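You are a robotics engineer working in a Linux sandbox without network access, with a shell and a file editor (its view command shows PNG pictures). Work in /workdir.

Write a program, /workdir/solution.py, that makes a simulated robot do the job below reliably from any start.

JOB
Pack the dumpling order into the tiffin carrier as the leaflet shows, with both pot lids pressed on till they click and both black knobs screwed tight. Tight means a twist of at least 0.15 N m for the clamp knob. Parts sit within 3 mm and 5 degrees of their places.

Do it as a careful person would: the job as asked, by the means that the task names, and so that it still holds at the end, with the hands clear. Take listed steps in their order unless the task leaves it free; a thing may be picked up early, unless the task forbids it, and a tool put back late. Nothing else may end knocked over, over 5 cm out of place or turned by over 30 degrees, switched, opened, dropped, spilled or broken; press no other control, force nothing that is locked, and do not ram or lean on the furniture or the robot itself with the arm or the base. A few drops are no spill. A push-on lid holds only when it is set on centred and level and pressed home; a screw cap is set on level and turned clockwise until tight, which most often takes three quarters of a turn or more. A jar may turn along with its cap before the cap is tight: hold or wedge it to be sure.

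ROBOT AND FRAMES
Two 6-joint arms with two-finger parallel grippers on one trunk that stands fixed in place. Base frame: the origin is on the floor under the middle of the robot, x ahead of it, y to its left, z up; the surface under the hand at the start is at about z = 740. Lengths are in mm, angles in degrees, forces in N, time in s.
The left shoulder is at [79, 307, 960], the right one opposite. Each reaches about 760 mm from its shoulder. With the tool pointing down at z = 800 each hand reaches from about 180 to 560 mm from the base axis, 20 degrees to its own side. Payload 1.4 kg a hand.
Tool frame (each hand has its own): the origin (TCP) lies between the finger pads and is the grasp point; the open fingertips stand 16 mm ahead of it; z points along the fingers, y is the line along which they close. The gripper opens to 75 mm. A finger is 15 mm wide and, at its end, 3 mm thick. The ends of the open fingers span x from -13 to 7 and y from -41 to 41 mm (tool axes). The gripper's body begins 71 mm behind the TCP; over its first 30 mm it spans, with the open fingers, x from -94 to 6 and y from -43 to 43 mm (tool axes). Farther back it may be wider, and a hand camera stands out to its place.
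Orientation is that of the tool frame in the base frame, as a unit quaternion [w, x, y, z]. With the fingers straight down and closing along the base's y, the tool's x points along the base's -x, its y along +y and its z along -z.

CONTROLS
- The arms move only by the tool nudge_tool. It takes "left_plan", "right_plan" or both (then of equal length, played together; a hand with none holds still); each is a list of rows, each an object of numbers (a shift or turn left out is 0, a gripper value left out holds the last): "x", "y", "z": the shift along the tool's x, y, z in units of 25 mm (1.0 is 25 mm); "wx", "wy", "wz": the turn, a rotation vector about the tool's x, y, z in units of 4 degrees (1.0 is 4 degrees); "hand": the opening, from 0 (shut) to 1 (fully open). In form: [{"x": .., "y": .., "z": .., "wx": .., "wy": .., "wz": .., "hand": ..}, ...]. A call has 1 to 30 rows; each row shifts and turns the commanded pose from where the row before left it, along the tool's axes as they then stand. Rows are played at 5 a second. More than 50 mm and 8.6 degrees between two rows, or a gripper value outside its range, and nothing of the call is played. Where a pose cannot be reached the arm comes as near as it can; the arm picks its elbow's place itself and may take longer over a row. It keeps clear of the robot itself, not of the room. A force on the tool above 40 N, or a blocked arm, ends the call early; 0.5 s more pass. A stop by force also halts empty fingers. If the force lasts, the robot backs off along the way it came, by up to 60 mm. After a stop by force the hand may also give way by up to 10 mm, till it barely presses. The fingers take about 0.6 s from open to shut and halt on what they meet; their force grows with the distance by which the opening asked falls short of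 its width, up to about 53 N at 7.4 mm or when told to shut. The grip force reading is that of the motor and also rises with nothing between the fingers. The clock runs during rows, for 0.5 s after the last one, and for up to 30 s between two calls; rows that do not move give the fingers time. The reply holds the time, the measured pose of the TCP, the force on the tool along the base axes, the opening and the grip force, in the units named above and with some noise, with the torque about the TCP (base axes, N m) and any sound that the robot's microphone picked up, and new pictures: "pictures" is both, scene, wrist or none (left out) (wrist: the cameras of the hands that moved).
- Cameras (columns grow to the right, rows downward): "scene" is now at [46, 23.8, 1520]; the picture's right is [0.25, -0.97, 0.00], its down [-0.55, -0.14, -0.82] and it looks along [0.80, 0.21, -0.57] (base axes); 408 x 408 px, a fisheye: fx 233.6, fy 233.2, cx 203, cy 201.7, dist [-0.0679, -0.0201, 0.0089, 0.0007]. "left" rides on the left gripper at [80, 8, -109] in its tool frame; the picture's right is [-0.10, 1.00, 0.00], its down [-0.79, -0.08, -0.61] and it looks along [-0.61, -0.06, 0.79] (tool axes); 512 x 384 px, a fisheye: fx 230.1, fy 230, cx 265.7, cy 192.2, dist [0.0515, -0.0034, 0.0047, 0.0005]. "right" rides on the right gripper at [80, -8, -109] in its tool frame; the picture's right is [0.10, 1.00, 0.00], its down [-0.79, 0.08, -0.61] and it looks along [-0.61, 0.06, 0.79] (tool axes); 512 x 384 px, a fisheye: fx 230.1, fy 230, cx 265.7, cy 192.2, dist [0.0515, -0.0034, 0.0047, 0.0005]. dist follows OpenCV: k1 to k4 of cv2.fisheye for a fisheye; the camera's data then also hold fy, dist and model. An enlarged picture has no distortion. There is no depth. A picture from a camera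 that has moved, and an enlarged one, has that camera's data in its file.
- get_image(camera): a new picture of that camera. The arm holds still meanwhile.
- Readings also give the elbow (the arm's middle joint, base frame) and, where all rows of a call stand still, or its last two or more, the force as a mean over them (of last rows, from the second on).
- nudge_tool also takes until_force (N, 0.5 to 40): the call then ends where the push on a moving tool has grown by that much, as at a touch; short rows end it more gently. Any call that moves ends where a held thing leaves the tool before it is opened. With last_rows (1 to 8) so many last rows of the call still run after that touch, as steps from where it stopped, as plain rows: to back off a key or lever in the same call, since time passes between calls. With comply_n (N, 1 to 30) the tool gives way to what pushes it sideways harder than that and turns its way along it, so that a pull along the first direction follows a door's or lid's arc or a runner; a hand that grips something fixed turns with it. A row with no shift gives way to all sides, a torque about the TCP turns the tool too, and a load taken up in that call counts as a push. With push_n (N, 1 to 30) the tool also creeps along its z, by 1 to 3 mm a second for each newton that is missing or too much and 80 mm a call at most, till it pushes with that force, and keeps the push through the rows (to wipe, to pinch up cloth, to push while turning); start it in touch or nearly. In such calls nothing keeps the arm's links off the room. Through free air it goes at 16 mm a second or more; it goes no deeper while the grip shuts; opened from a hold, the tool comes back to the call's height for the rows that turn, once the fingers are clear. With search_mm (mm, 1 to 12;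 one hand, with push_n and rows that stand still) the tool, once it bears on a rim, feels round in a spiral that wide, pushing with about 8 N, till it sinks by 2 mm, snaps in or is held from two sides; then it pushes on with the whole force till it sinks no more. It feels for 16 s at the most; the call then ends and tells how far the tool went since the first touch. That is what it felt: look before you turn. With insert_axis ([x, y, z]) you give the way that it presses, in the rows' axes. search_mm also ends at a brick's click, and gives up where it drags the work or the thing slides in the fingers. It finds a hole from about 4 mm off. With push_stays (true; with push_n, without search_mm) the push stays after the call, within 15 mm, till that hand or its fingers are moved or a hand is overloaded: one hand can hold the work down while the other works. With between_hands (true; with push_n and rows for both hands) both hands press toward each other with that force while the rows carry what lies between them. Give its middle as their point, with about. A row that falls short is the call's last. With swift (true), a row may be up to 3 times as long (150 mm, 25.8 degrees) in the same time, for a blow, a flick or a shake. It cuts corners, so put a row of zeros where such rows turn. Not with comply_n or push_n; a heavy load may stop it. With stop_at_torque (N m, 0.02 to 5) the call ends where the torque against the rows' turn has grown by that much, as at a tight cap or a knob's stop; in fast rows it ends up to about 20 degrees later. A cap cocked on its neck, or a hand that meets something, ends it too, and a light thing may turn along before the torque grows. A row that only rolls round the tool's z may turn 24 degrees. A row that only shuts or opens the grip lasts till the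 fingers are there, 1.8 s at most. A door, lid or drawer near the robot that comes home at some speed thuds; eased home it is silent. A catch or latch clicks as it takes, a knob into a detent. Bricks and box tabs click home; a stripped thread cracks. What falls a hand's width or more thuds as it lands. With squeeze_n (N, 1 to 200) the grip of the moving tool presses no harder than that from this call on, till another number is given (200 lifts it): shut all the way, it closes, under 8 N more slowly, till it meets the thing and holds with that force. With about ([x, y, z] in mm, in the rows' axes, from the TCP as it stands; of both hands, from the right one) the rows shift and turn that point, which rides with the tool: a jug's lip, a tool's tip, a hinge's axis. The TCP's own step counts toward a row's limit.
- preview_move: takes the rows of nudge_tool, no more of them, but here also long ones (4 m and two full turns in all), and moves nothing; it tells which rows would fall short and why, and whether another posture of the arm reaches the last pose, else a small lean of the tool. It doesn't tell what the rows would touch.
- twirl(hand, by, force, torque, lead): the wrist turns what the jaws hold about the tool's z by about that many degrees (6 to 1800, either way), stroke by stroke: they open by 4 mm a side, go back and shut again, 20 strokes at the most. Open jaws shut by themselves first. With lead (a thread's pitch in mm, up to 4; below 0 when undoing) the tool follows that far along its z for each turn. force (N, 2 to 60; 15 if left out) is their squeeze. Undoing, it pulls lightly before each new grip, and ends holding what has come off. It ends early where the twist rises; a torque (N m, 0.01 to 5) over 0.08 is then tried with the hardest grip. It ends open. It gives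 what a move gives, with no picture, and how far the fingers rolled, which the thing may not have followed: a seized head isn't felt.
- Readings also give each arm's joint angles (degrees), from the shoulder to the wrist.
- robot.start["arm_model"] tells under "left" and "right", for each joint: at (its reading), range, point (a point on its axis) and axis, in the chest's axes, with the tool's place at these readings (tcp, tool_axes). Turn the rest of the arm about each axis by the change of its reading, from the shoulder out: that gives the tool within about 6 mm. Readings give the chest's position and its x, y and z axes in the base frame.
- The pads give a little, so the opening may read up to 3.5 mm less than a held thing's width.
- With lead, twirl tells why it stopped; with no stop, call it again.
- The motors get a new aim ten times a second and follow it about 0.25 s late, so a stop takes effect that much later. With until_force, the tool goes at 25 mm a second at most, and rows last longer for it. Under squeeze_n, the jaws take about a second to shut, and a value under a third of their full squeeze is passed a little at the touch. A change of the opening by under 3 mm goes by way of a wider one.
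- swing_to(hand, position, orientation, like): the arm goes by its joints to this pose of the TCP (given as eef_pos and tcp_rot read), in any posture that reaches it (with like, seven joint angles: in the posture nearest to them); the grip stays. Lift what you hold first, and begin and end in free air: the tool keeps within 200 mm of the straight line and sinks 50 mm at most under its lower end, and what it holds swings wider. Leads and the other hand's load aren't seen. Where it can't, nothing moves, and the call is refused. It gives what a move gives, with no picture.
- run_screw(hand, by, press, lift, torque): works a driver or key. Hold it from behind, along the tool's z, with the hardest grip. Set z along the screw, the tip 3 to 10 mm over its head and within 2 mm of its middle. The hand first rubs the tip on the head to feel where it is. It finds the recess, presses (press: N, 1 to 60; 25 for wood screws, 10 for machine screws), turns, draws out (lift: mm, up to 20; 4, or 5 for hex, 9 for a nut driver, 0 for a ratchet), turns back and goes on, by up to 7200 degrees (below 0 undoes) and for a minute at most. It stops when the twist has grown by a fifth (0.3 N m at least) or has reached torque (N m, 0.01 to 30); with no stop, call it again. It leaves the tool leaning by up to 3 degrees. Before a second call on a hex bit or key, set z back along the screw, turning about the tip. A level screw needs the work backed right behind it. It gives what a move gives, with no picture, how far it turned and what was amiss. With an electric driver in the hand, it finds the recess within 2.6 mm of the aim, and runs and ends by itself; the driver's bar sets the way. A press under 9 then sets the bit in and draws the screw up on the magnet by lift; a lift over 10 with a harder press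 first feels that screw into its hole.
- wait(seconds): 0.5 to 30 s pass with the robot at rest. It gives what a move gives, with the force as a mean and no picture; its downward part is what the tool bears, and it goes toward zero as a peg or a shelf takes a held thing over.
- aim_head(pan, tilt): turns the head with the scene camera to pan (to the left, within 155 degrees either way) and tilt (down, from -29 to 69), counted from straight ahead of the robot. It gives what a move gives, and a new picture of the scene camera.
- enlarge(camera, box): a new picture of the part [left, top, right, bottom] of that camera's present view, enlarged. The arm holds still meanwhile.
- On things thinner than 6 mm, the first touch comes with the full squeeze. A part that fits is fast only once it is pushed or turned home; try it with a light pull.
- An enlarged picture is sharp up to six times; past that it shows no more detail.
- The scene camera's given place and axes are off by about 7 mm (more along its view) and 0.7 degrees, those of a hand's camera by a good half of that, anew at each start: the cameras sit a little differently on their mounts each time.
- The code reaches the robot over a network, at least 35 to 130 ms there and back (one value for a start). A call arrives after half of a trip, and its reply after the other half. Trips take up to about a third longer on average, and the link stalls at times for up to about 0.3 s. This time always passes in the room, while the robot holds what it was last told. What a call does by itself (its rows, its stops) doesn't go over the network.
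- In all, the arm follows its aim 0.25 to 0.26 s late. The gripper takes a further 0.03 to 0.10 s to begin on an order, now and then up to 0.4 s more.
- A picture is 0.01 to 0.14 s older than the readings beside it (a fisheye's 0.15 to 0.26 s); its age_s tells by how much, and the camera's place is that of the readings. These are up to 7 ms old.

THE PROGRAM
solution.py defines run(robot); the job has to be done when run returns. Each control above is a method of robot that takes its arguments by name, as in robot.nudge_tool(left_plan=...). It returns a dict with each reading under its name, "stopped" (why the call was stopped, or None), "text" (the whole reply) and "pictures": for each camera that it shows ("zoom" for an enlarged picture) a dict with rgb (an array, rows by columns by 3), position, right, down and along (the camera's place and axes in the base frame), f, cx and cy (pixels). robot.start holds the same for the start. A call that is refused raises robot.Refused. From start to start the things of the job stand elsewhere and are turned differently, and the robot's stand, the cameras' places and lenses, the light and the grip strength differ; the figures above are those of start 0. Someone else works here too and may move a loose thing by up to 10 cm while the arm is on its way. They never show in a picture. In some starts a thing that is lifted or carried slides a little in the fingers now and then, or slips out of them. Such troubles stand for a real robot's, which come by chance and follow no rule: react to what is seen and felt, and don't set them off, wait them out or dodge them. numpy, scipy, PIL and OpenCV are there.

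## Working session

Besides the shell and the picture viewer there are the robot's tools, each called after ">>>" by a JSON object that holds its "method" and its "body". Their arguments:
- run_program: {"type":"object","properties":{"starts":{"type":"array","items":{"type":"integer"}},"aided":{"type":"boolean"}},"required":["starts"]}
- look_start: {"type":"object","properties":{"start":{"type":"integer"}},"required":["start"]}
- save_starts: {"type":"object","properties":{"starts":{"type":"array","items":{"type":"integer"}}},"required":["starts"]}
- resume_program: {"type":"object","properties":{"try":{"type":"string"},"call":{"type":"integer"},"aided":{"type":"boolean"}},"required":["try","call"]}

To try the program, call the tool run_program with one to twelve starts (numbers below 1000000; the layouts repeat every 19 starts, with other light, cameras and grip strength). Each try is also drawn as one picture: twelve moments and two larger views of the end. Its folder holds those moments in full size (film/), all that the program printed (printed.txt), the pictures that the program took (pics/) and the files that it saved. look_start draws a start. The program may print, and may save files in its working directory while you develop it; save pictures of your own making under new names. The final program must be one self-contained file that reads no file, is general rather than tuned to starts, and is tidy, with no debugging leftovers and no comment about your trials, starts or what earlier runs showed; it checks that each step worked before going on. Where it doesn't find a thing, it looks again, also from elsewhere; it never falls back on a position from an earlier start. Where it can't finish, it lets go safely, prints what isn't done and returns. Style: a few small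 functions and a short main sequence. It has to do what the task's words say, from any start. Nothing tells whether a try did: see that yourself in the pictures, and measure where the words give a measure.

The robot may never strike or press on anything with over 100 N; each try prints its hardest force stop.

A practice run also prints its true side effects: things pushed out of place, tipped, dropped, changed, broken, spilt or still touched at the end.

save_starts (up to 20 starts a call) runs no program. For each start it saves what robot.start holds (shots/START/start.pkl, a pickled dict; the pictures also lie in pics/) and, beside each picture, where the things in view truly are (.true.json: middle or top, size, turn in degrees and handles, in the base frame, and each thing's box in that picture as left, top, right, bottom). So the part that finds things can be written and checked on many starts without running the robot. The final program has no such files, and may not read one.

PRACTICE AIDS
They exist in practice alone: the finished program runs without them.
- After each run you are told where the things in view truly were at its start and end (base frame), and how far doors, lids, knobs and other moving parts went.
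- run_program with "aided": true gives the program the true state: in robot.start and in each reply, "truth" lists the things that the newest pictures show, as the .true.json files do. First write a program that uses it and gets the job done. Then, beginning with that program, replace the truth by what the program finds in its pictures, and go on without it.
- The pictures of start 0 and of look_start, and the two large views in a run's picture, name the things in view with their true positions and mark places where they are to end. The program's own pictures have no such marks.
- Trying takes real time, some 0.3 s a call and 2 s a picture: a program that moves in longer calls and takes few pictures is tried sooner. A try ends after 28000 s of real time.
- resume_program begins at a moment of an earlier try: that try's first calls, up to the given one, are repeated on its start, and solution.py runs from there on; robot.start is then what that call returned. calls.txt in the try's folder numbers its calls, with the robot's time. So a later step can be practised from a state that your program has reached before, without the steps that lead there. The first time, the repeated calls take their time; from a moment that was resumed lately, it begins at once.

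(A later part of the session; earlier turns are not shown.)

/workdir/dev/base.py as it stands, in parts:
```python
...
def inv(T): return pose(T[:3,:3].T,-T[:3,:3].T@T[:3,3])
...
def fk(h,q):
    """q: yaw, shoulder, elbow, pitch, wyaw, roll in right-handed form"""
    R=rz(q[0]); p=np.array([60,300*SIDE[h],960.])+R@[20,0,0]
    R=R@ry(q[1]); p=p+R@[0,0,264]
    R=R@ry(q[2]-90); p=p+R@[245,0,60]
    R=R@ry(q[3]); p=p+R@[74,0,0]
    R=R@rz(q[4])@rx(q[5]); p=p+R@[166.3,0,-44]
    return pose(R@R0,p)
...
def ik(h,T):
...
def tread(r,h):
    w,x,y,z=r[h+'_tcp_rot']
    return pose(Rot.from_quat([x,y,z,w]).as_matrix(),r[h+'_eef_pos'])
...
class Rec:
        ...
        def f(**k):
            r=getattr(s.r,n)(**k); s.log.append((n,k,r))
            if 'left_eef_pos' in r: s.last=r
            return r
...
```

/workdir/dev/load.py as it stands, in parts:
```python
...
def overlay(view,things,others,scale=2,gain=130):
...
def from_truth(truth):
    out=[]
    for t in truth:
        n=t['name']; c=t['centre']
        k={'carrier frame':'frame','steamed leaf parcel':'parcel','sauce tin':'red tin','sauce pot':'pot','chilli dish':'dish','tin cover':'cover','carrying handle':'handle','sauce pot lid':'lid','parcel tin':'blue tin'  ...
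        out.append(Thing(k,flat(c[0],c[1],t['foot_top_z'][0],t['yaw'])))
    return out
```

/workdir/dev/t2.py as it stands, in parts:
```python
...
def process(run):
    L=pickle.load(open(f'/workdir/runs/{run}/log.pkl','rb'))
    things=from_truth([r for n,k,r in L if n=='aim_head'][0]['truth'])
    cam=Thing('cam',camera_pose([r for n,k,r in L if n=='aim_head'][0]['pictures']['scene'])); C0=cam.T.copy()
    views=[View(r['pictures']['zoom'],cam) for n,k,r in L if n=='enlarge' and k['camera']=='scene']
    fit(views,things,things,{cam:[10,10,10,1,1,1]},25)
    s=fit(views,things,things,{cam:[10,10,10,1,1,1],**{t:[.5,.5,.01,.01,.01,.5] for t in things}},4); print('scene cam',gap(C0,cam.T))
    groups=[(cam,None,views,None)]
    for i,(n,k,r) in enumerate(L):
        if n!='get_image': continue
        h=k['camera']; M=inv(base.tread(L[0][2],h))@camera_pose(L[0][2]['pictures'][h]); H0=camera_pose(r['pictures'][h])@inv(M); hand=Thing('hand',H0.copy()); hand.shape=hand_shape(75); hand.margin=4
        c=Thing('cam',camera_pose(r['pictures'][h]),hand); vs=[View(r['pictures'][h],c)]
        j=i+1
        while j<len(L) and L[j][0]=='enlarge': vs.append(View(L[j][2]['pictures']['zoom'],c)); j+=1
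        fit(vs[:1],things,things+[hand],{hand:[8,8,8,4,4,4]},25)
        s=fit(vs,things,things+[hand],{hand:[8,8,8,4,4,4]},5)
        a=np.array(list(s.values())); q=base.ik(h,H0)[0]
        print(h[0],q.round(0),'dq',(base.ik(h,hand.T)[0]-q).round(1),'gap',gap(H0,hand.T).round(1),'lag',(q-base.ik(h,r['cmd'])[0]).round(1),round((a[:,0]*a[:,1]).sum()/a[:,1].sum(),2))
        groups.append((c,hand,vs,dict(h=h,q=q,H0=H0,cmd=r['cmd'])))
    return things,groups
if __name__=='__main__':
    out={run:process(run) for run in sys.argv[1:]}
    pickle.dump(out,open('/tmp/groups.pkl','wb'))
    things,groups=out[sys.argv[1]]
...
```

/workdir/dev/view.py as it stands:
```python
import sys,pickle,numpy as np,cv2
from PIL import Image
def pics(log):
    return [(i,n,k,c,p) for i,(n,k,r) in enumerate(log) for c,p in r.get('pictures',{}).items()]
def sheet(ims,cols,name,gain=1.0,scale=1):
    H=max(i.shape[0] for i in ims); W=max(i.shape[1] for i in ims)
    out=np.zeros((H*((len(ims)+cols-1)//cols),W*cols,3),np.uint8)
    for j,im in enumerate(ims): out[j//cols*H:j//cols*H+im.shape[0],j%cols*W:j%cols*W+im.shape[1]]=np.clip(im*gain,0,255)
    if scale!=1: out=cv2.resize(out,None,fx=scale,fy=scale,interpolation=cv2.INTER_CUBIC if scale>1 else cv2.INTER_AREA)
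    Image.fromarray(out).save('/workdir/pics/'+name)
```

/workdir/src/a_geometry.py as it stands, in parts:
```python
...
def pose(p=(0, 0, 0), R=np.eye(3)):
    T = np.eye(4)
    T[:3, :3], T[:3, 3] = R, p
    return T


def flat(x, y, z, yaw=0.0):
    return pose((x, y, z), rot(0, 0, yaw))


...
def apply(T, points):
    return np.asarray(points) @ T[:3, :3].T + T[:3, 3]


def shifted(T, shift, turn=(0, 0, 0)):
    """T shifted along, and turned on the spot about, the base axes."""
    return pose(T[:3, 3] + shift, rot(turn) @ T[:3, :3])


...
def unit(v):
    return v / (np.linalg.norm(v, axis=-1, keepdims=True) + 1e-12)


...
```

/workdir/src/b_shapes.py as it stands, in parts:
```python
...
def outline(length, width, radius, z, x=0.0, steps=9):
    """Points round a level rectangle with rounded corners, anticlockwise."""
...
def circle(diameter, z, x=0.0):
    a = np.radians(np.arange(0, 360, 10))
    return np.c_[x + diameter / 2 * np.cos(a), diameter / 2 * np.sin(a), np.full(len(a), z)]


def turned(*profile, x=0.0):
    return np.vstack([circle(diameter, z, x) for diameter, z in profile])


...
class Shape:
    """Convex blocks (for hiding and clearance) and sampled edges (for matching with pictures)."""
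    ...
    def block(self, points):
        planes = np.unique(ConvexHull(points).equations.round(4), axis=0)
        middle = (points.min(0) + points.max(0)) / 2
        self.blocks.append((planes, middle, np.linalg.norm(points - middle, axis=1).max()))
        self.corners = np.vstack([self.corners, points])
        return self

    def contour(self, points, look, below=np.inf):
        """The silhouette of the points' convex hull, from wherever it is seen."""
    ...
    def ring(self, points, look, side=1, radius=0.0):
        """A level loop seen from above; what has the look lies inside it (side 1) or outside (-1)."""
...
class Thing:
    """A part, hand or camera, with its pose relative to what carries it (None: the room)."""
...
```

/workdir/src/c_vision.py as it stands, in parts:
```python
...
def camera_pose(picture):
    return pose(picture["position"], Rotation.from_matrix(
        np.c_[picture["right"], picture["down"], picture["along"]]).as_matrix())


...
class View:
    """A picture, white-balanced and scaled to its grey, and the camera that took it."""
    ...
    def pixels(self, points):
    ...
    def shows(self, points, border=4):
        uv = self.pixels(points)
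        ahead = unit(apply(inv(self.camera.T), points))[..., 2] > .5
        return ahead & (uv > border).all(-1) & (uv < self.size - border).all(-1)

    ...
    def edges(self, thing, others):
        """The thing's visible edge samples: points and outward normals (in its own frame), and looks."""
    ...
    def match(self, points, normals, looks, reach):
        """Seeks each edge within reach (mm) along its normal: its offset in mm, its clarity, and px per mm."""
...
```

View /workdir/pics/a.png

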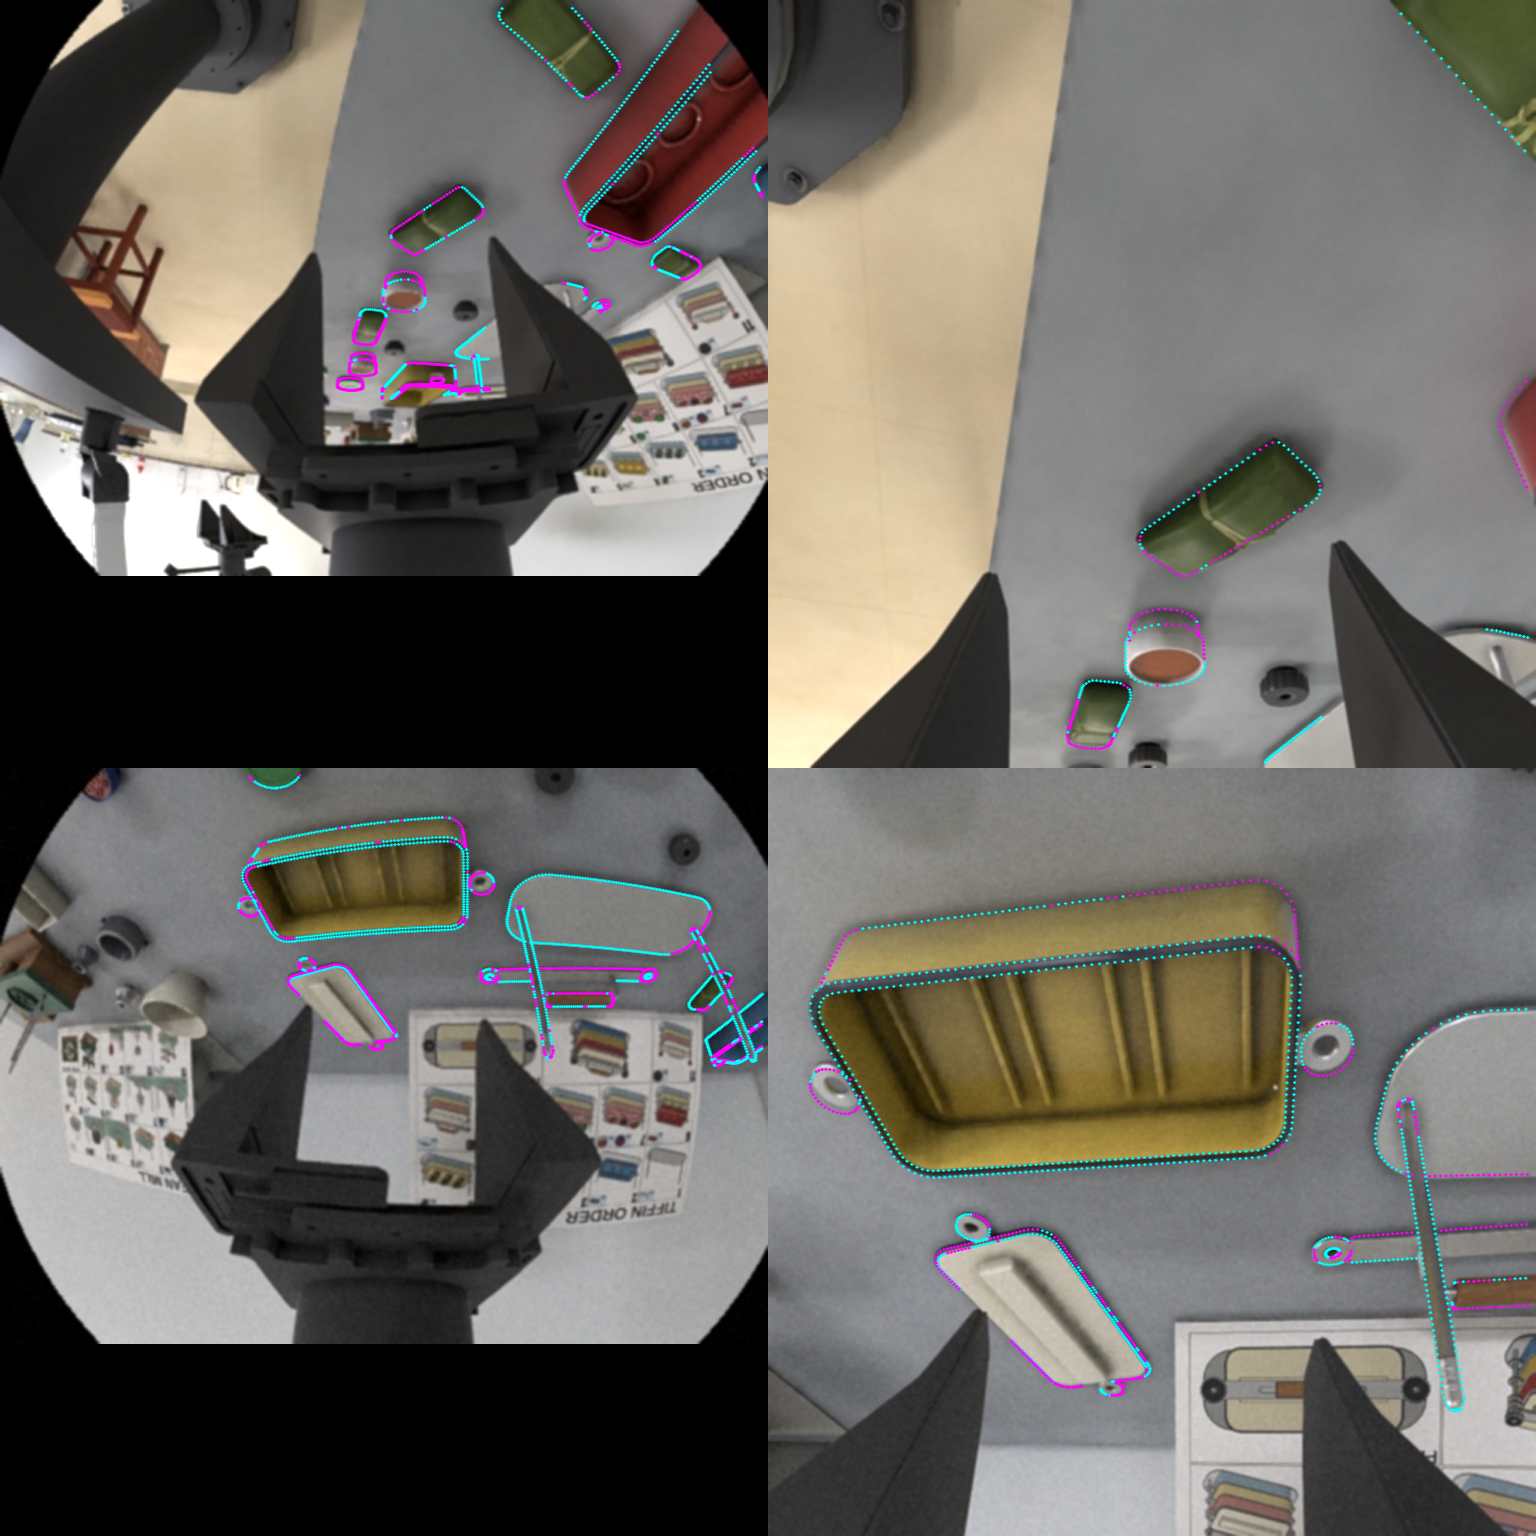

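```bash
cd /workdir/dev; cat > ba.py <<'E'
from load import *
import base, load
from scipy.spatial import cKDTree
from scipy import sparse
D=dict(rod=96,rodtop=151,rodd=6,tipd=3,tiph=3,pl=212,pw=80,pr=30,pz=3,tl=169,tw=83,tr=14,tb=.3,rl=167.2,rw=81.2,rr=13,rz=34.6,rho=1.4,eyed=18,eyet=30,eyeb=27,hole=8,
 cl=167.2,cw=81.2,cr=13,cz=3,col=170,cow=84,cor=14,coz=3,ceye=18,cet=3,chole=8,sw=9,st=3,gd=14,gl=36,gz=35,heye=20,hhole=8,
 pl0=62,pw0=20,pl1=67,pw1=27,pl2=68,pw2=28,pl3=66,pw3=26,pl4=56,pw4=16,pz4=16,potd=38,potz=10,pott=22,potf=34,sauce=35,saucez=21,dishd=35,dishf=27,dishz=9,disht=20,lid0=43,lid1=45,lidt=10,lidm=8.5,lid2=44,
 kd=24,kh=14,kz=5,kt=15,khole=6)
import os
if os.path.exists('/workdir/dev/dims.json'): D.update(json.load(open('/workdir/dev/dims.json')))
BLK={k:v for k,v in SHAPES.items()}
def mk(kind,D):
    d=type('d',(),D); s=Shape(BLK[kind].period); s.blocks=BLK[kind].blocks; s.corners=BLK[kind].corners
    def eyes(dia,lo,hi,hole):
        for x in (-d.rod,d.rod):
            s.contour(turned((dia,lo),(dia,hi),x=x),'light'); s.ring(circle(hole,hi,x),'light',-1)
        s.edges=s.edges[~((s.edges[:,14]==LOOKS.index('light'))&(abs(s.edges[:,0])>86)&(abs(s.edges[:,0])<91.5)&(abs(s.edges[:,1])<9.5)&(s.edges[:,13]==0))]
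    if 'tin' in kind:
        c=kind.split()[0]; s.contour(np.vstack([outline(d.tl,d.tw,d.tr,z) for z in (d.tb,34)]),c,below=30)
        rim=outline(d.rl,d.rw,d.rr,d.rz); s.ring(rim,c,1,-d.rho).ring(rim,'dark',1,d.rho); eyes(d.eyed,d.eyeb,d.eyet,d.hole)
    if kind=='frame':
        s.ring(outline(d.pl,d.pw,d.pr,d.pz),'light')
        for x in (-d.rod,d.rod): s.contour(turned((d.rodd,3),(d.rodd,d.rodtop-d.tiph),(d.tipd,d.rodtop),x=x),'any')
    if kind=='cover':
        s.ring(outline(d.cl,d.cw,d.cr,d.cz),'light').contour(np.vstack([outline(d.col,d.cow,d.cor,z) for z in (0.5,d.coz)]),'dark'); eyes(d.ceye,0,d.cet,d.chole)
    if kind=='handle':
        s.ring(outline(172,2*d.sw,.5,d.st,steps=2),'light'); s.edges=s.edges[abs(s.edges[:,3])>.9]
        s.contour(turned((d.gd,-d.gl),(d.gd,d.gl))[:,::-1]+(0,0,d.gz),'wood'); eyes(d.heye,0,d.st,d.hhole)
    if kind=='parcel':
        s.contour(np.vstack([outline(*l,steps=3) for l in [(d.pl0,d.pw0,3,0),(d.pl1,d.pw1,3,4),(d.pl2,d.pw2,3,8),(d.pl3,d.pw3,3,12),(d.pl4,d.pw4,3,d.pz4)]]),'leaf')
    if kind=='pot': s.contour(turned((d.potf,0),(d.potd,d.potz),(d.potd,d.pott)),'any').ring(circle(d.sauce,d.saucez),'sauce')
    if kind=='dish': s.contour(turned((d.dishf,0),(d.dishd,d.dishz),(d.dishd,d.disht)),'navy')
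    if kind=='lid': s.contour(turned((d.lid0,0),(d.lid1,d.lidm),(d.lid2,d.lidt)),'green')
    if kind=='knob': s.contour(turned((d.kh,0),(d.kd,d.kz),(d.kd,d.kt)),'dark').ring(circle(d.khole,d.kt),'dark')
    return s
BLK['pot'].blocks=Shape().block(turned((33,0),(37,10),(37,19.5))).blocks
def setshapes(data):
    for k in SHAPES: SHAPES[k]=mk(k,D)
    for things,g in data.values():
        for t in things: t.shape=SHAPES[t.kind]
def score(s):
    a=np.array(list(s.values())); return (a[:,0]*a[:,1]).sum()/max(1,a[:,1].sum())
def add_knobs(things,groups):
    v=groups[0][2]; found=[]
    for view in v:
        dark=(view.rgb.max(-1)<.62)&(np.ptp(view.rgb,axis=-1)<.08); dark=ndimage.binary_opening(dark,iterations=8); lab,n=ndimage.label(dark)
        for i in range(1,n+1):
            if 600<(lab==i).sum()<2000:
                vv,u=ndimage.center_of_mass(lab==i); d=view.camera.T[:3,:3]@np.r_[((u,vv)-view.centre)/view.f,1]; p=view.camera.at+d*(750-view.camera.at[2])/d[2]
                if abs(p[1])<330 and all(np.linalg.norm(p-t.at)>25 for t in things):
                    t=Thing('knob',flat(p[0],p[1],740)); s=fit(v,[t],things,{t:[5,5,0,0,0,0]},4); print('knob',t.at,s[t]); things.append(t)
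if __name__=='__main__':
    data=pickle.load(open('/tmp/groups.pkl','rb')); setshapes(data)
    for run,(things,groups) in data.items():
        add_knobs(things,groups)
        groups[:]=[g for g in groups if g[3] is None or abs(g[3]['q']-base.ik(g[3]['h'],g[3]['cmd'])[0]).max()<6]
        for h in ('left','right'):
            G=[g for g in groups[1:] if g[3]['h']==h]
            sc=np.array([score(fit(g[2],things,things+[g[1]],{},1)) for g in G]); best=np.argsort(-sc)[:4]
            dq=np.median([base.ik(h,G[i][1].T)[0]-G[i][3]['q'] for i in best],0); print(run,h,dq)
            for g in G:
                g[1].T=base.fk(h,g[3]['q']+dq); fit(g[2][:1],things,things+[g[1]],{g[1]:[8,8,8,3,3,3]},16); g[3]['s']=score(fit(g[2],things,things+[g[1]],{g[1]:[8,8,8,4,4,4]},4))
            print(np.array([g[3]['s'] for g in G]))
    pickle.dump(data,open('/tmp/groups2.pkl','wb'))
E
python3 ba.py
cat > ba2.py <<'E'
from ba import *
data=pickle.load(open(sys.argv[1],'rb')); setshapes(data)
names=list(D); D0=dict(D)
for it,span in enumerate(eval(sys.argv[2])):
    alt={}
    for k in SHAPES:
        if k in('blue tin','red tin'): pass
        for n in names:
            s=mk(k,{**D,n:D[n]+.3})
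            if s.edges.shape!=SHAPES[k].edges.shape or not np.allclose(s.edges,SHAPES[k].edges): alt[k,n]=s
    idx={n:i for i,n in enumerate(names)}; N=len(names); prior=[1/2**2]*N; upd=[]
    def new(key,sig):
        global N
        if key not in idx: idx[key]=N; N+=len(sig); prior.extend(1/np.maximum(sig,1e-3)**2); upd.append(key)
        return idx[key]
    rows=[];off=[];wt=[];kinds=[]
    for run,(things,groups) in data.items():
        for cam,hand,views,info in groups:
            if info and info['s']<.3: continue
            node=hand or cam; ci=new(node,[10,10,10,3,3,3])
            for v in views:
                li=new((run,info['h'] if info else 'scene',v.dist is not None),[2,.5,3,3,.01]); v.key=(run,info['h'] if info else 'scene',v.dist is not None)
                for t in things:
                    if not v.shows(apply(t.T,t.shape.corners[::7]),-30).any(): continue
                    p,n,l=v.edges(t,things+([hand] if hand else []))
                    if len(p)<5: continue
                    W=apply(t.T,p); Nw=n@t.T[:3,:3].T; o,c,sc=v.match(W,Nw,l,span); ti=new(t,[.6,.6,0,0,0,.6] if t.kind!='knob' else [5,5,0,0,0,0])
                    J=np.zeros((len(p),6+6+5)); cols=[*range(ti,ti+6),*range(ci,ci+6),*range(li,li+5)]
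                    J[:,:6]=np.c_[Nw,np.radians(np.cross(W-t.at,Nw))]; J[:,6:12]=-np.c_[Nw,np.radians(np.cross(W-node.at,Nw))]
                    uv=v.pixels(W); tg=unit(v.pixels(W+np.cross(Nw,unit(W-cam.at)))-uv); ac=tg[:,::-1]*(1,-1); ac*=np.sign(((v.pixels(W+Nw)-uv)*ac).sum(1))[:,None]
                    e=uv-v.centre; k=v.f[0]/230
                    J[:,12]=(e*ac).sum(1)*.01/sc; J[:,13]=e[:,1]*ac[:,1]*.01/sc; J[:,14]=k*ac[:,0]/sc; J[:,15]=k*ac[:,1]/sc
                    J[:,16]=(e*ac).sum(1)*((e/v.f)**2).sum(1)/sc*(v.dist is not None)
                    sh=t.shape; ex=[]
                    for (kk,nn),s in alt.items():
                        if kk!=t.kind: continue
                        t.shape=s; p2,n2,l2=v.edges(t,[])
                        if len(p2)==0: continue
                        d,j=cKDTree(np.c_[p2,n2*5,l2*9]).query(np.c_[p,n*5,l*9])
                        mid=unit(n+n2[j]); ex.append(np.clip(((p2[j]-p)*mid).sum(1)/.3,-1.2,1.2)*(d<4)); cols.append(idx[nn])
                    t.shape=sh
                    J=np.column_stack([J]+ex); noise=np.hypot(.35/sc,.15)
                    rows.append((cols,J)); off.append(o); wt.append(c/noise**2/(1+(o/np.hypot(noise,span*.25))**2)**2*.1); kinds.append((t.kind,(c*(abs(o)<2*np.hypot(.35/sc,.2)+.2)).sum(),len(o)))
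    H=np.diag(np.array(prior)); b=np.zeros(N)
    for (cols,J),o,w in zip(rows,off,wt):
        H[np.ix_(cols,cols)]+=J.T*w@J; b[cols]+=J.T@(w*o)
    x=np.linalg.solve(H,b); sd=np.sqrt(np.diag(np.linalg.inv(H)))
    for n in names: D[n]=float(D[n]+np.clip(x[idx[n]],-1.5,1.5))
    for key in upd:
        i=idx[key]
        if isinstance(key,tuple):
            for things,groups in [data[key[0]]]:
                for g in groups:
                    for v in g[2]:
                        if getattr(v,'key',None)==key:
                            v.lens=getattr(v,'lens',0)+x[i:i+5]; v.centre=v.centre+x[i+2:i+4]*v.f[0]/230; v.f=v.f*(1+.01*x[i])*(1,1+.01*x[i+1]); last=v
                            if v.dist is not None: v.dist=v.dist+[x[i+4],0,0,0]
            if it==len(eval(sys.argv[2]))-1: print(key,last.lens.round(3).tolist())
        else: key.T=shifted(key.T,x[i:i+3],x[i+3:i+6])
    setshapes(data)
    print(it,{k:round(sum(a for kk,a,b in kinds if kk==k)/sum(b for kk,a,b in kinds if kk==k),2).item() for k in SHAPES},flush=True)
print({n:round(D[n],1) for n in names})
json.dump(D,open('/workdir/dev/dims.json','w')); pickle.dump(data,open('/tmp/groups3.pkl','wb'))
E
time python3 ba2.py /tmp/groups2.pkl "[3,3,2,2,1.5,1.2]"
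```

```text
knob [ 499.78 -124.36  740.  ] (np.float64(0.9076923076923077), np.float64(260.0))
knob [542.97  -4.49 740.  ] (np.float64(0.9), np.float64(160.0))
008_start0 left [-0.    5.19 -9.41  7.64 -0.14  2.38]
[0.67 0.61 0.13 0.68 0.53 0.56 0.64 0.62 0.48 0.51 0.55 0.16 0.68 0.61]
008_start0 right [ 0.65  2.95 -5.58  6.62 -1.21  1.99]
[0.62 0.66 0.68 0.74 0.68 0.72 0.61 0.8  0.73 0.7  0.68 0.6  0.6  0.72 0.59 0.7 ]
knob [ 549.81 -147.28  740.  ] (np.float64(0.8461538461538461), np.float64(195.0))
knob [345.08 -81.29 740.  ] (np.float64(0.85), np.float64(160.0))
knob [544.57 328.8  740.  ] (np.float64(0.32160043716430664), np.float64(256.0))
knob [537.08 277.46 740.  ] (np.float64(0.11487458503409607), np.float64(219.0))
008_start17 left [  0.5   -7.37  12.3  -10.49  -2.05  -1.43]
[0.55 0.61 0.33 0.65 0.59 0.16 0.25 0.26 0.17 0.41 0.53 0.64 0.58 0.68 0.62]
008_start17 right [-0.48  0.02 -0.54  0.16  0.62 -1.97]
[0.72 0.72 0.68 0.7  0.65 0.61 0.67 0.76 0.67 0.7  0.71 0.71 0.53 0.68 0.7 ]
knob [473.3  -75.34 740.  ] (np.float64(0.875), np.float64(160.0))
knob [475.89  17.93 740.  ] (np.float64(0.9125), np.float64(80.0))
008_start5 left [-0.83 -0.99  1.07 -1.07 -0.04  0.26]
[0.61 0.64 0.63 0.55 0.63 0.51 0.59 0.68 0.52 0.6  0.6  0.68 0.55 0.63 0.71 0.58]
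008_start5 right [-0.33 -0.32  1.28 -2.83 -0.85  0.88]
[0.73 0.68 0.73 0.69 0.69 0.67 0.69 0.77 0.67 0.75 0.72 0.74 0.7  0.6  0.64 0.76]
0 {'frame': 0.699999988079071, 'blue tin': 0.5899999737739563, 'yellow tin': 0.699999988079071, 'red tin': 0.6000000238418579, 'cover': 0.6100000143051147, 'handle': 0.7300000190734863, 'parcel': 0.6399999856948853, 'pot': 0.6000000238418579, 'dish': 0.49000000953674316, 'lid': 0.7300000190734863, 'knob': 0.6600000262260437}
1 {'frame': 0.7699999809265137, 'blue tin': 0.6399999856948853, 'yellow tin': 0.7599999904632568, 'red tin': 0.6600000262260437, 'cover': 0.6899999976158142, 'handle': 0.8399999737739563, 'parcel': 0.699999988079071, 'pot': 0.6899999976158142, 'dish': 0.6000000238418579, 'lid': 0.7799999713897705, 'knob': 0.7300000190734863}
2 {'frame': 0.800000011920929, 'blue tin': 0.6600000262260437, 'yellow tin': 0.7799999713897705, 'red tin': 0.6800000071525574, 'cover': 0.7099999785423279, 'handle': 0.8600000143051147, 'parcel': 0.7300000190734863, 'pot': 0.7400000095367432, 'dish': 0.6499999761581421, 'lid': 0.800000011920929, 'knob': 0.75}
3 {'frame': 0.8100000023841858, 'blue tin': 0.6700000166893005, 'yellow tin': 0.7799999713897705, 'red tin': 0.6800000071525574, 'cover': 0.7200000286102295, 'handle': 0.8600000143051147, 'parcel': 0.7400000095367432, 'pot': 0.75, 'dish': 0.6600000262260437, 'lid': 0.800000011920929, 'knob': 0.7599999904632568}
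4 {'frame': 0.8100000023841858, 'blue tin': 0.6700000166893005, 'yellow tin': 0.7900000214576721, 'red tin': 0.6899999976158142, 'cover': 0.7200000286102295, 'handle': 0.8600000143051147, 'parcel': 0.7599999904632568, 'pot': 0.75, 'dish': 0.6600000262260437, 'lid': 0.800000011920929, 'knob': 0.7799999713897705}
('008_start0', 'scene', False) [-0.17, -0.134, -0.164, -0.706, 0.0]
('008_start0', 'left', True) [0.101, 0.029, -0.14, 0.094, -0.001]
('008_start0', 'left', False) [0.12, -0.259, 0.138, 0.509, 0.0]
('008_start0', 'right', True) [0.19, -0.286, -0.297, 0.546, -0.0]
('008_start0', 'right', False) [0.013, -0.244, 0.109, 0.713, 0.0]
('008_start17', 'scene', False) [-0.313, -0.08, -0.32, 0.212, 0.0]
('008_start17', 'left', True) [0.429, 0.102, -0.137, 1.357, -0.002]
('008_start17', 'left', False) [0.344, -0.358, 0.239, 1.4, 0.0]
('008_start17', 'right', True) [0.107, -0.208, -0.587, 0.416, -0.001]
('008_start17', 'right', False) [0.096, -0.384, -0.208, 0.755, 0.0]
('008_start5', 'scene', False) [0.297, -0.132, -0.356, -0.437, 0.0]
('008_start5', 'left', True) [-0.076, 0.037, -0.168, -0.651, -0.002]
('008_start5', 'left', False) [-0.048, -0.179, 0.153, -0.403, 0.0]
('008_start5', 'right', True) [0.145, -0.173, -0.252, 0.611, -0.001]
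('008_start5', 'right', False) [0.021, -0.338, 0.156, 0.837, 0.0]
5 {'frame': 0.8199999928474426, 'blue tin': 0.6800000071525574, 'yellow tin': 0.7900000214576721, 'red tin': 0.6899999976158142, 'cover': 0.7200000286102295, 'handle': 0.8500000238418579, 'parcel': 0.7699999809265137, 'pot': 0.7599999904632568, 'dish': 0.6600000262260437, 'lid': 0.800000011920929, 'knob': 0.7900000214576721}
{'rod': 96.0, 'rodtop': 150.4, 'rodd': 5.7, 'tipd': 4.1, 'tiph': 2.1, 'pl': 212.3, 'pw': 80.8, 'pr': 30.9, 'pz': 4.9, 'tl': 167.3, 'tw': 81.1, 'tr': 14.9, 'tb': -0.7, 'rl': 167.7, 'rw': 81.6, 'rr': 14.8, 'rz': 33.9, 'rho': 1.4, 'eyed': 18.8, 'eyet': 26.8, 'eyeb': 26.4, 'hole': 6.0, 'cl': 166.3, 'cw': 80.4, 'cr': 14.6, 'cz': 2.7, 'col': 170.9, 'cow': 86.2, 'cor': 16.8, 'coz': 3.6, 'ceye': 18.3, 'cet': 2.5, 'chole': 6.8, 'sw': 9.3, 'st': 3.1, 'gd': 14.4, 'gl': 34.0, 'gz': 34.7, 'heye': 20.8, 'hhole': 6.8, 'pl0': 64.2, 'pw0': 22.2, 'pl1': 67.4, 'pw1': 26.9, 'pl2': 67.1, 'pw2': 27.7, 'pl3': 61.9, 'pw3': 26.5, 'pl4': 51.3, 'pw4': 20.6, 'pz4': 13.8, 'potd': 38.2, 'potz': 8.6, 'pott': 21.2, 'potf': 33.3, 'sauce': 33.8, 'saucez': 21.0, 'dishd': 35.0, 'dishf': 24.5, 'dishz': 10.2, 'disht': 20.1, 'lid0': 44.7, 'lid1': 45.0, 'lidt': 9.4, 'lidm': 8.6, 'lid2': 44.1, 'kd': 25.7, 'kh': 18.7, 'kz': 5.6, 'kt': 13.3, 'khole': 5.9}
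real	3m36.922s
user	3m33.400s
sys	0m1.343s
```

```bash
cd /workdir/dev; cat > t3.py <<'E'
from ba import *
from scipy.optimize import least_squares
data=pickle.load(open('/tmp/groups3.pkl','rb')); setshapes(data)
def grav(h,q):
    # lever arms of distal links about each joint
    a=np.radians(q); p1=a[1]; p2=a[1]+a[2]-np.pi/2; p3=p2+a[3]
    w=np.cos(p3)*(74+100*np.cos(a[4])); f=245*np.cos(p2)+60*np.sin(p2); u=264*np.sin(p1)
    return np.array([(u*1.5+f*1.2+w*.6)/600,(f*1.2+w*.6)/400,w/170])
for run,(things,groups) in data.items():
    for h in ('left','right'):
        G=[g for g in groups[1:] if g[3]['h']==h and g[3]['s']>.5]
        for mode in (0,1,2):
            def res(x):
                out=[]
                for g in G:
                    q=g[3]['q']+x[:6]
                    if mode>0: q=q+np.r_[0,x[12:15]*grav(h,q),0,0]
                    if mode>1: q=q+x[15:21]*np.tanh((g[3]['q']-base.ik(h,g[3]['cmd'])[0])/.3)
                    T=base.fk(h,q)@pose(x[6:9],rot(x[9:12])); out.append(gap(T,g[1].T)*[1,1,1,4,4,4])
                return np.r_[np.ravel(out),x[6:9]/4,x[9:12]/.4,x[12:]/1]
            s=least_squares(res,np.zeros(21)); r=s.fun[:6*len(G)].reshape(-1,6)/[1,1,1,4,4,4]
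            print(run,h,mode,s.x[:[12,15,21][mode]].round(1).tolist(),'rms',r.std(0))
best={}
for run,(things,groups) in data.items():
    for g in groups[1:]:
        if g[3]['s']<.5: continue
        for v in g[2][1:]:
            for t in things:
                if v.shows(apply(t.T,t.shape.corners),0).all() and len(v.edges(t,things+[g[1]])[0])>.8*len(v.edges(t,[t])[0]):
                    s=v.f[0]/np.linalg.norm(t.at-v.camera.at)
                    if s>best.get(t.kind,[0])[0]: best[t.kind]=(s,v,things,g[1],t)
ims=[]
for k in ['red tin','cover','handle','knob','pot','parcel']:
    s,v,things,hand,t=best[k]; im=overlay(v,things,things+[hand],2); uv=v.pixels(apply(t.T,t.shape.corners))*2
    c=(uv.min(0)+uv.max(0))/2; r=max(np.ptp(uv,axis=0).max()/2+15,120); x,y=np.clip(c-r,0,None).astype(int)
    crop=np.zeros((int(2*r),int(2*r),3),np.uint8); p=im[y:y+int(2*r),x:x+int(2*r)]; crop[:p.shape[0],:p.shape[1]]=p
    ims.append(cv2.resize(crop,(560,560))[::-1,::-1])
sheet(ims,3,'a.png')
E
python3 t3.py
```

```text
008_start0 left 0 [0.3, 3.2, -4.2, 4.0, -0.4, 2.7, 0.0, -1.2, -4.3, -0.2, 0.2, 0.0] rms [1.73 2.75 1.4  0.34 0.25 0.18]
008_start0 left 1 [0.3, 4.6, -4.3, 4.0, -0.4, 2.6, 0.1, -1.2, -4.7, -0.2, 0.2, 0.0, -1.3, -0.2, 0.0] rms [1.67 2.79 0.89 0.34 0.3  0.18]
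008_start0 left 2 [0.3, 4.7, -4.3, 4.3, -0.2, 2.7, -1.1, -1.1, -4.3, -0.2, -0.2, 0.0, -1.4, -0.3, 0.3, -0.2, 0.1, 0.2, 0.2, 0.7, -0.1] rms [1.72 2.16 0.92 0.33 0.23 0.18]
008_start0 right 0 [0.2, 3.1, -2.6, 3.0, -1.7, 1.6, -2.5, 0.5, -12.1, -0.5, 0.0, -0.0] rms [1.35 3.74 1.4  0.32 0.18 0.11]
008_start0 right 1 [0.2, 4.5, -3.6, 2.9, -1.8, 1.6, -2.8, 0.5, -12.4, -0.5, -0.0, -0.0, -1.6, 1.4, 0.6] rms [1.22 3.7  0.91 0.33 0.21 0.1 ]
008_start0 right 2 [0.1, 4.6, -2.9, 3.0, -1.7, 1.6, -3.7, 0.3, -12.3, -0.5, -0.3, -0.0, -1.3, 0.4, 1.0, -0.3, 0.5, 0.3, 0.1, 0.3, -0.2] rms [1.22 3.21 1.18 0.3  0.26 0.12]
008_start17 left 0 [0.5, -8.9, 13.9, -12.1, -2.4, -1.4, 2.4, -2.8, -0.2, -0.4, -0.3, 0.0] rms [5.49 6.19 5.52 0.22 0.82 0.13]
008_start17 left 1 [0.6, -11.0, 18.2, -11.8, -2.4, -1.3, 2.9, -3.4, 1.5, -0.4, -0.3, 0.0, 2.4, -5.9, 0.5] rms [5.22 6.26 4.63 0.23 0.75 0.13]
008_start17 left 2 [0.6, -11.7, 16.1, -11.8, -2.7, -1.2, 4.2, 0.5, 5.5, -1.3, -0.1, -0.0, 2.6, -3.3, 1.6, 0.6, -0.3, 0.9, 0.4, 1.1, -0.0] rms [3.89 5.19 3.8  0.34 0.42 0.22]
008_start17 right 0 [-0.4, -0.4, 0.6, -0.6, 1.0, -1.7, -1.8, -3.1, -1.6, 0.5, 0.3, 0.0] rms [0.8  1.07 0.89 0.2  0.09 0.14]
008_start17 right 1 [-0.4, -1.2, 0.3, -0.6, 1.0, -1.7, -1.8, -3.0, -1.0, 0.5, 0.3, 0.0, 0.7, 0.4, 0.1] rms [0.71 1.08 0.62 0.21 0.11 0.14]
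008_start17 right 2 [-0.4, -1.1, 0.5, -0.7, 1.0, -1.7, -2.0, -3.1, -1.4, 0.5, 0.3, 0.0, 0.7, 0.3, 0.1, 0.2, 0.0, 0.0, 0.1, -0.0, -0.0] rms [0.62 0.94 0.57 0.21 0.12 0.12]
008_start5 left 0 [-0.2, -1.1, 2.0, -2.0, -0.3, 0.8, 2.2, -0.8, -2.1, -0.1, 0.2, 0.0] rms [1.14 1.9  1.3  0.33 0.21 0.12]
008_start5 left 1 [-0.2, -1.7, 1.4, -2.1, -0.4, 0.8, 2.1, -0.8, -1.8, -0.1, 0.2, 0.0, 0.6, 0.7, 0.2] rms [1.08 1.92 1.22 0.34 0.19 0.12]
008_start5 left 2 [-0.3, -1.8, 0.8, -1.6, -0.4, 0.8, 2.4, -0.5, 0.7, -0.2, 0.2, 0.0, 0.5, 1.1, 0.4, 0.2, -0.0, 0.1, 0.3, 0.1, 0.0] rms [0.83 1.61 1.01 0.36 0.2  0.11]
008_start5 right 0 [0.3, -1.4, 2.3, -2.7, -0.9, 1.3, -5.0, -0.2, 4.9, 0.1, -0.1, 0.0] rms [1.01 1.93 1.02 0.14 0.08 0.08]
008_start5 right 1 [0.2, -2.5, 2.2, -2.6, -0.9, 1.3, -5.0, -0.2, 5.1, 0.1, -0.1, 0.0, 1.3, 0.2, -0.1] rms [0.92 1.96 0.45 0.15 0.11 0.08]
008_start5 right 2 [0.2, -2.5, 2.3, -2.5, -0.9, 1.3, -5.0, 0.1, 5.4, 0.1, -0.2, -0.0, 1.4, -0.1, 0.0, 0.2, 0.1, 0.0, -0.1, 0.2, 0.0] rms [0.83 1.85 0.47 0.18 0.09 0.08]
```

View /workdir/pics/a.png

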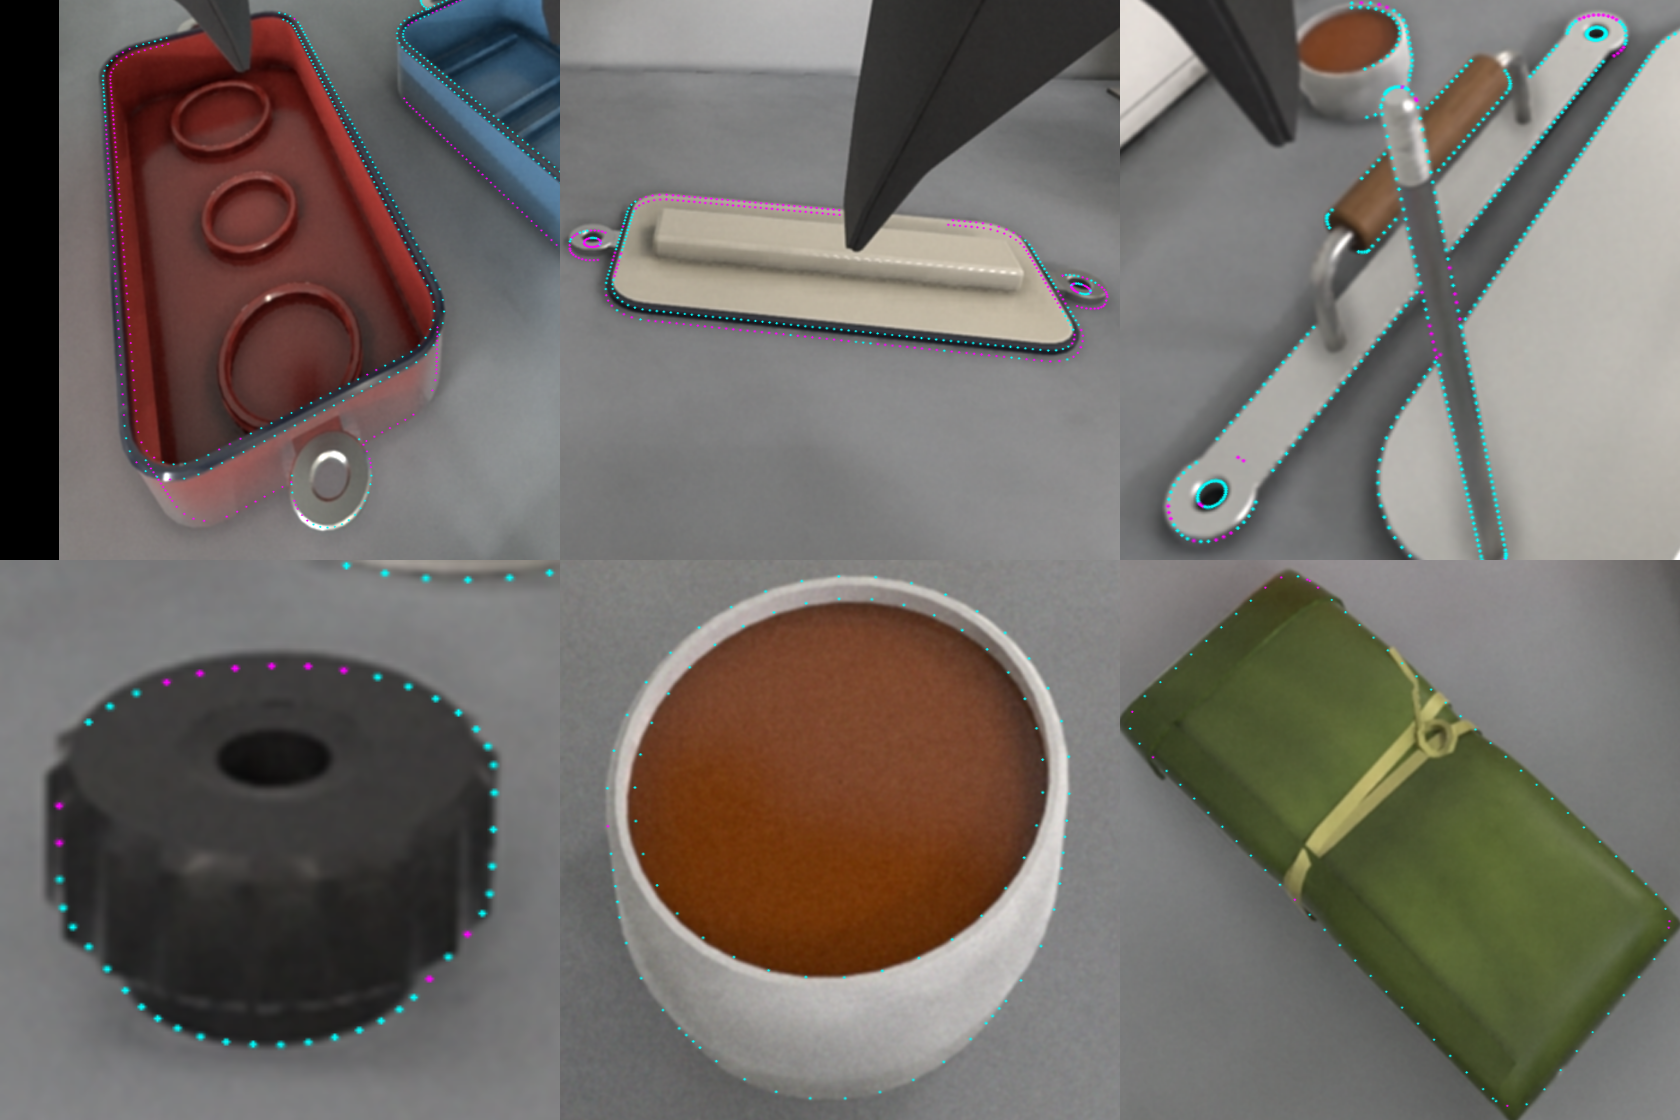

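```bash
cd /workdir/dev; cat > fing.py <<'E'
from ba import *
import base
from scipy.spatial import cKDTree
F=dict(x0=-1,x1=6,t=2.5,z1=16,kx0=-17,kx1=6,kt=8.5,y0=0,ky0=0,ox=-8)
def fshape(F,w):
    d=type('d',(),F); s=Shape(); s.corners=np.zeros((8,3))
    pts=np.array([(d.x0,d.y0,d.z1),(d.x1,d.y0,d.z1),(d.x1,d.t,d.z1),(d.x0,d.t,d.z1),(d.kx0,d.ky0,-8),(d.kx1,d.ky0,-8),(d.kx1,d.kt,-8),(d.ox,d.kt,-8)])
    for k in (-1,1): s.contour((pts+(0,w/2,0))*(1,k,1),'dark')
    s.edges=s.edges[s.edges[:,2]>-7]
    if w<5: s.edges=s.edges[(abs(s.edges[:,1])>w/2+1)|(s.edges[:,2]>15.9)]
    return s
G=[]
def add(pic,r,h,cam=None,w=None):
    if cam is None:
        hand=Thing('hand',np.eye(4)); cam=Thing('cam',inv(base.tread(r,h))@camera_pose(r['pictures'][h]),hand); cam.nom=cam.T.copy(); cam.h=h
    G.append((View(pic,cam),cam,w if w is not None else r[h+'_gripper_width'])); return cam
cams={}
for s in range(19):
    r=pickle.load(open(f'/workdir/shots/{s}/start.pkl','rb'))
    for h in ('left','right'): cams[s,h]=add(r['pictures'][h],r,h)
for s in (0,5,17):
    L=pickle.load(open(f'/workdir/runs/008_start{s}/log.pkl','rb')); n=0
    for nm,k,r in L:
        if nm=='enlarge' and k['box']==[160,20,370,230]:
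            n+=1
            if n%4==0: add(r['pictures']['zoom'],None,k['camera'],cams[s,k['camera']],74.9)
L=pickle.load(open(f'/workdir/runs/007_start0/log.pkl','rb'))
for nm,k,r in L:
    if 'right_gripper_width' in r: w=r['right_gripper_width']
    if nm=='enlarge' and k['box']==[180,110,350,260]: add(r['pictures']['zoom'],None,'right',cams[0,'right'],w); print(w)
f=Thing('f',np.eye(4))
def fitcams(span):
    for c in cams.values():
        vs=[g for g in G if g[1] is c and g[2]>70]; f.shape=fshape(F,74.9); c.s=fit([g[0] for g in vs],[f],[],{c:[4,4,4,0,0,0]},span)[f][0]
fitcams(10); fitcams(4)
names=list(F); cl=list(cams.values())
for it in range(8):
    N=len(names)+3*len(cl); H=np.diag([1/1.5**2]*len(names)+[1/2.5**2]*3*len(cl)); b=np.zeros(N)
    for i,c in enumerate(cl): b[len(names)+3*i:][:3]=-(c.at-c.nom[:3,3])/2.5**2
    for v,c,w in G:
        f.shape=fshape(F,w); p,n,l=v.edges(f,[]); o,cc,sc=v.match(p,n,l,2.5 if it<4 else 1.2); J=np.zeros((len(p),N)); i=len(names)+3*cl.index(c); J[:,i:i+3]=-n
        for j,nm in enumerate(names):
            f.shape=fshape({**F,nm:F[nm]+.3},w); p2,n2,_=v.edges(f,[]); d,k=cKDTree(np.c_[p2,n2*5]).query(np.c_[p,n*5]); J[:,j]=np.clip(((p2[k]-p)*n).sum(1)/.3,-1,1)*(d<3)
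        W=cc/.3**2/(1+(o/.6)**2)**2*.3; H+=J.T*W@J; b+=J.T@(W*o)
    x=np.linalg.solve(H,b)
    for j,nm in enumerate(names): F[nm]+=x[j]
    for i,c in enumerate(cl): c.T=shifted(c.T,x[len(names)+3*i:][:3])
print({k:round(float(v),1) for k,v in F.items()})
fitcams(2)
for h in ('left','right'):
    d=np.array([c.at-c.nom[:3,3] for c in cl if c.h==h]); print(h,d.mean(0),d.std(0),np.array([c.s for c in cl if c.h==h]))
pickle.dump({k:c.at-c.nom[:3,3] for k,c in cams.items()},open('/tmp/mounts.pkl','wb'))
for s in (0,17,5): print(s,[cams[s,h].at-cams[s,h].nom[:3,3] for h in ('left','right')])
ims=[]
for g in (G[-2],G[-1],G[-7]):
    f.shape=fshape(F,g[2]); ims.append(overlay(g[0],[f],[],1.5,160)[150:600])
sheet(ims,2,'a.png')
E
python3 fing.py
```

```text
74.9
74.9
0.0
0.0
74.9
{'x0': -2.7, 'x1': 7.9, 't': 1.6, 'z1': 11.6, 'kx0': -20.6, 'kx1': 8.0, 'kt': 5.1, 'y0': -1.0, 'ky0': -0.7, 'ox': -8.0}
left [ 0.16 -1.64  0.31] [2.24 2.28 3.24] [0.98 0.97 0.96 1.   0.92 0.95 0.94 0.96 0.71 0.98 1.   0.57 0.98 1.   0.95 0.96 1.   0.97 1.  ]
right [-0.29  0.85 -0.07] [3.23 2.44 4.7 ] [0.98 1.   1.   0.98 1.   0.96 0.98 0.91 1.   1.   1.   1.   0.98 0.96 1.   1.   1.   0.99 1.  ]
0 [array([-0.58, -1.37, -0.87]), array([ 0.85,  1.27, -4.94])]
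17 [array([ 5.57, -1.91, -0.33]), array([-1.97, -3.6 , -1.31])]
5 [array([ 2.6 , -3.08, -0.98]), array([-4.65, -0.88,  6.94])]
```

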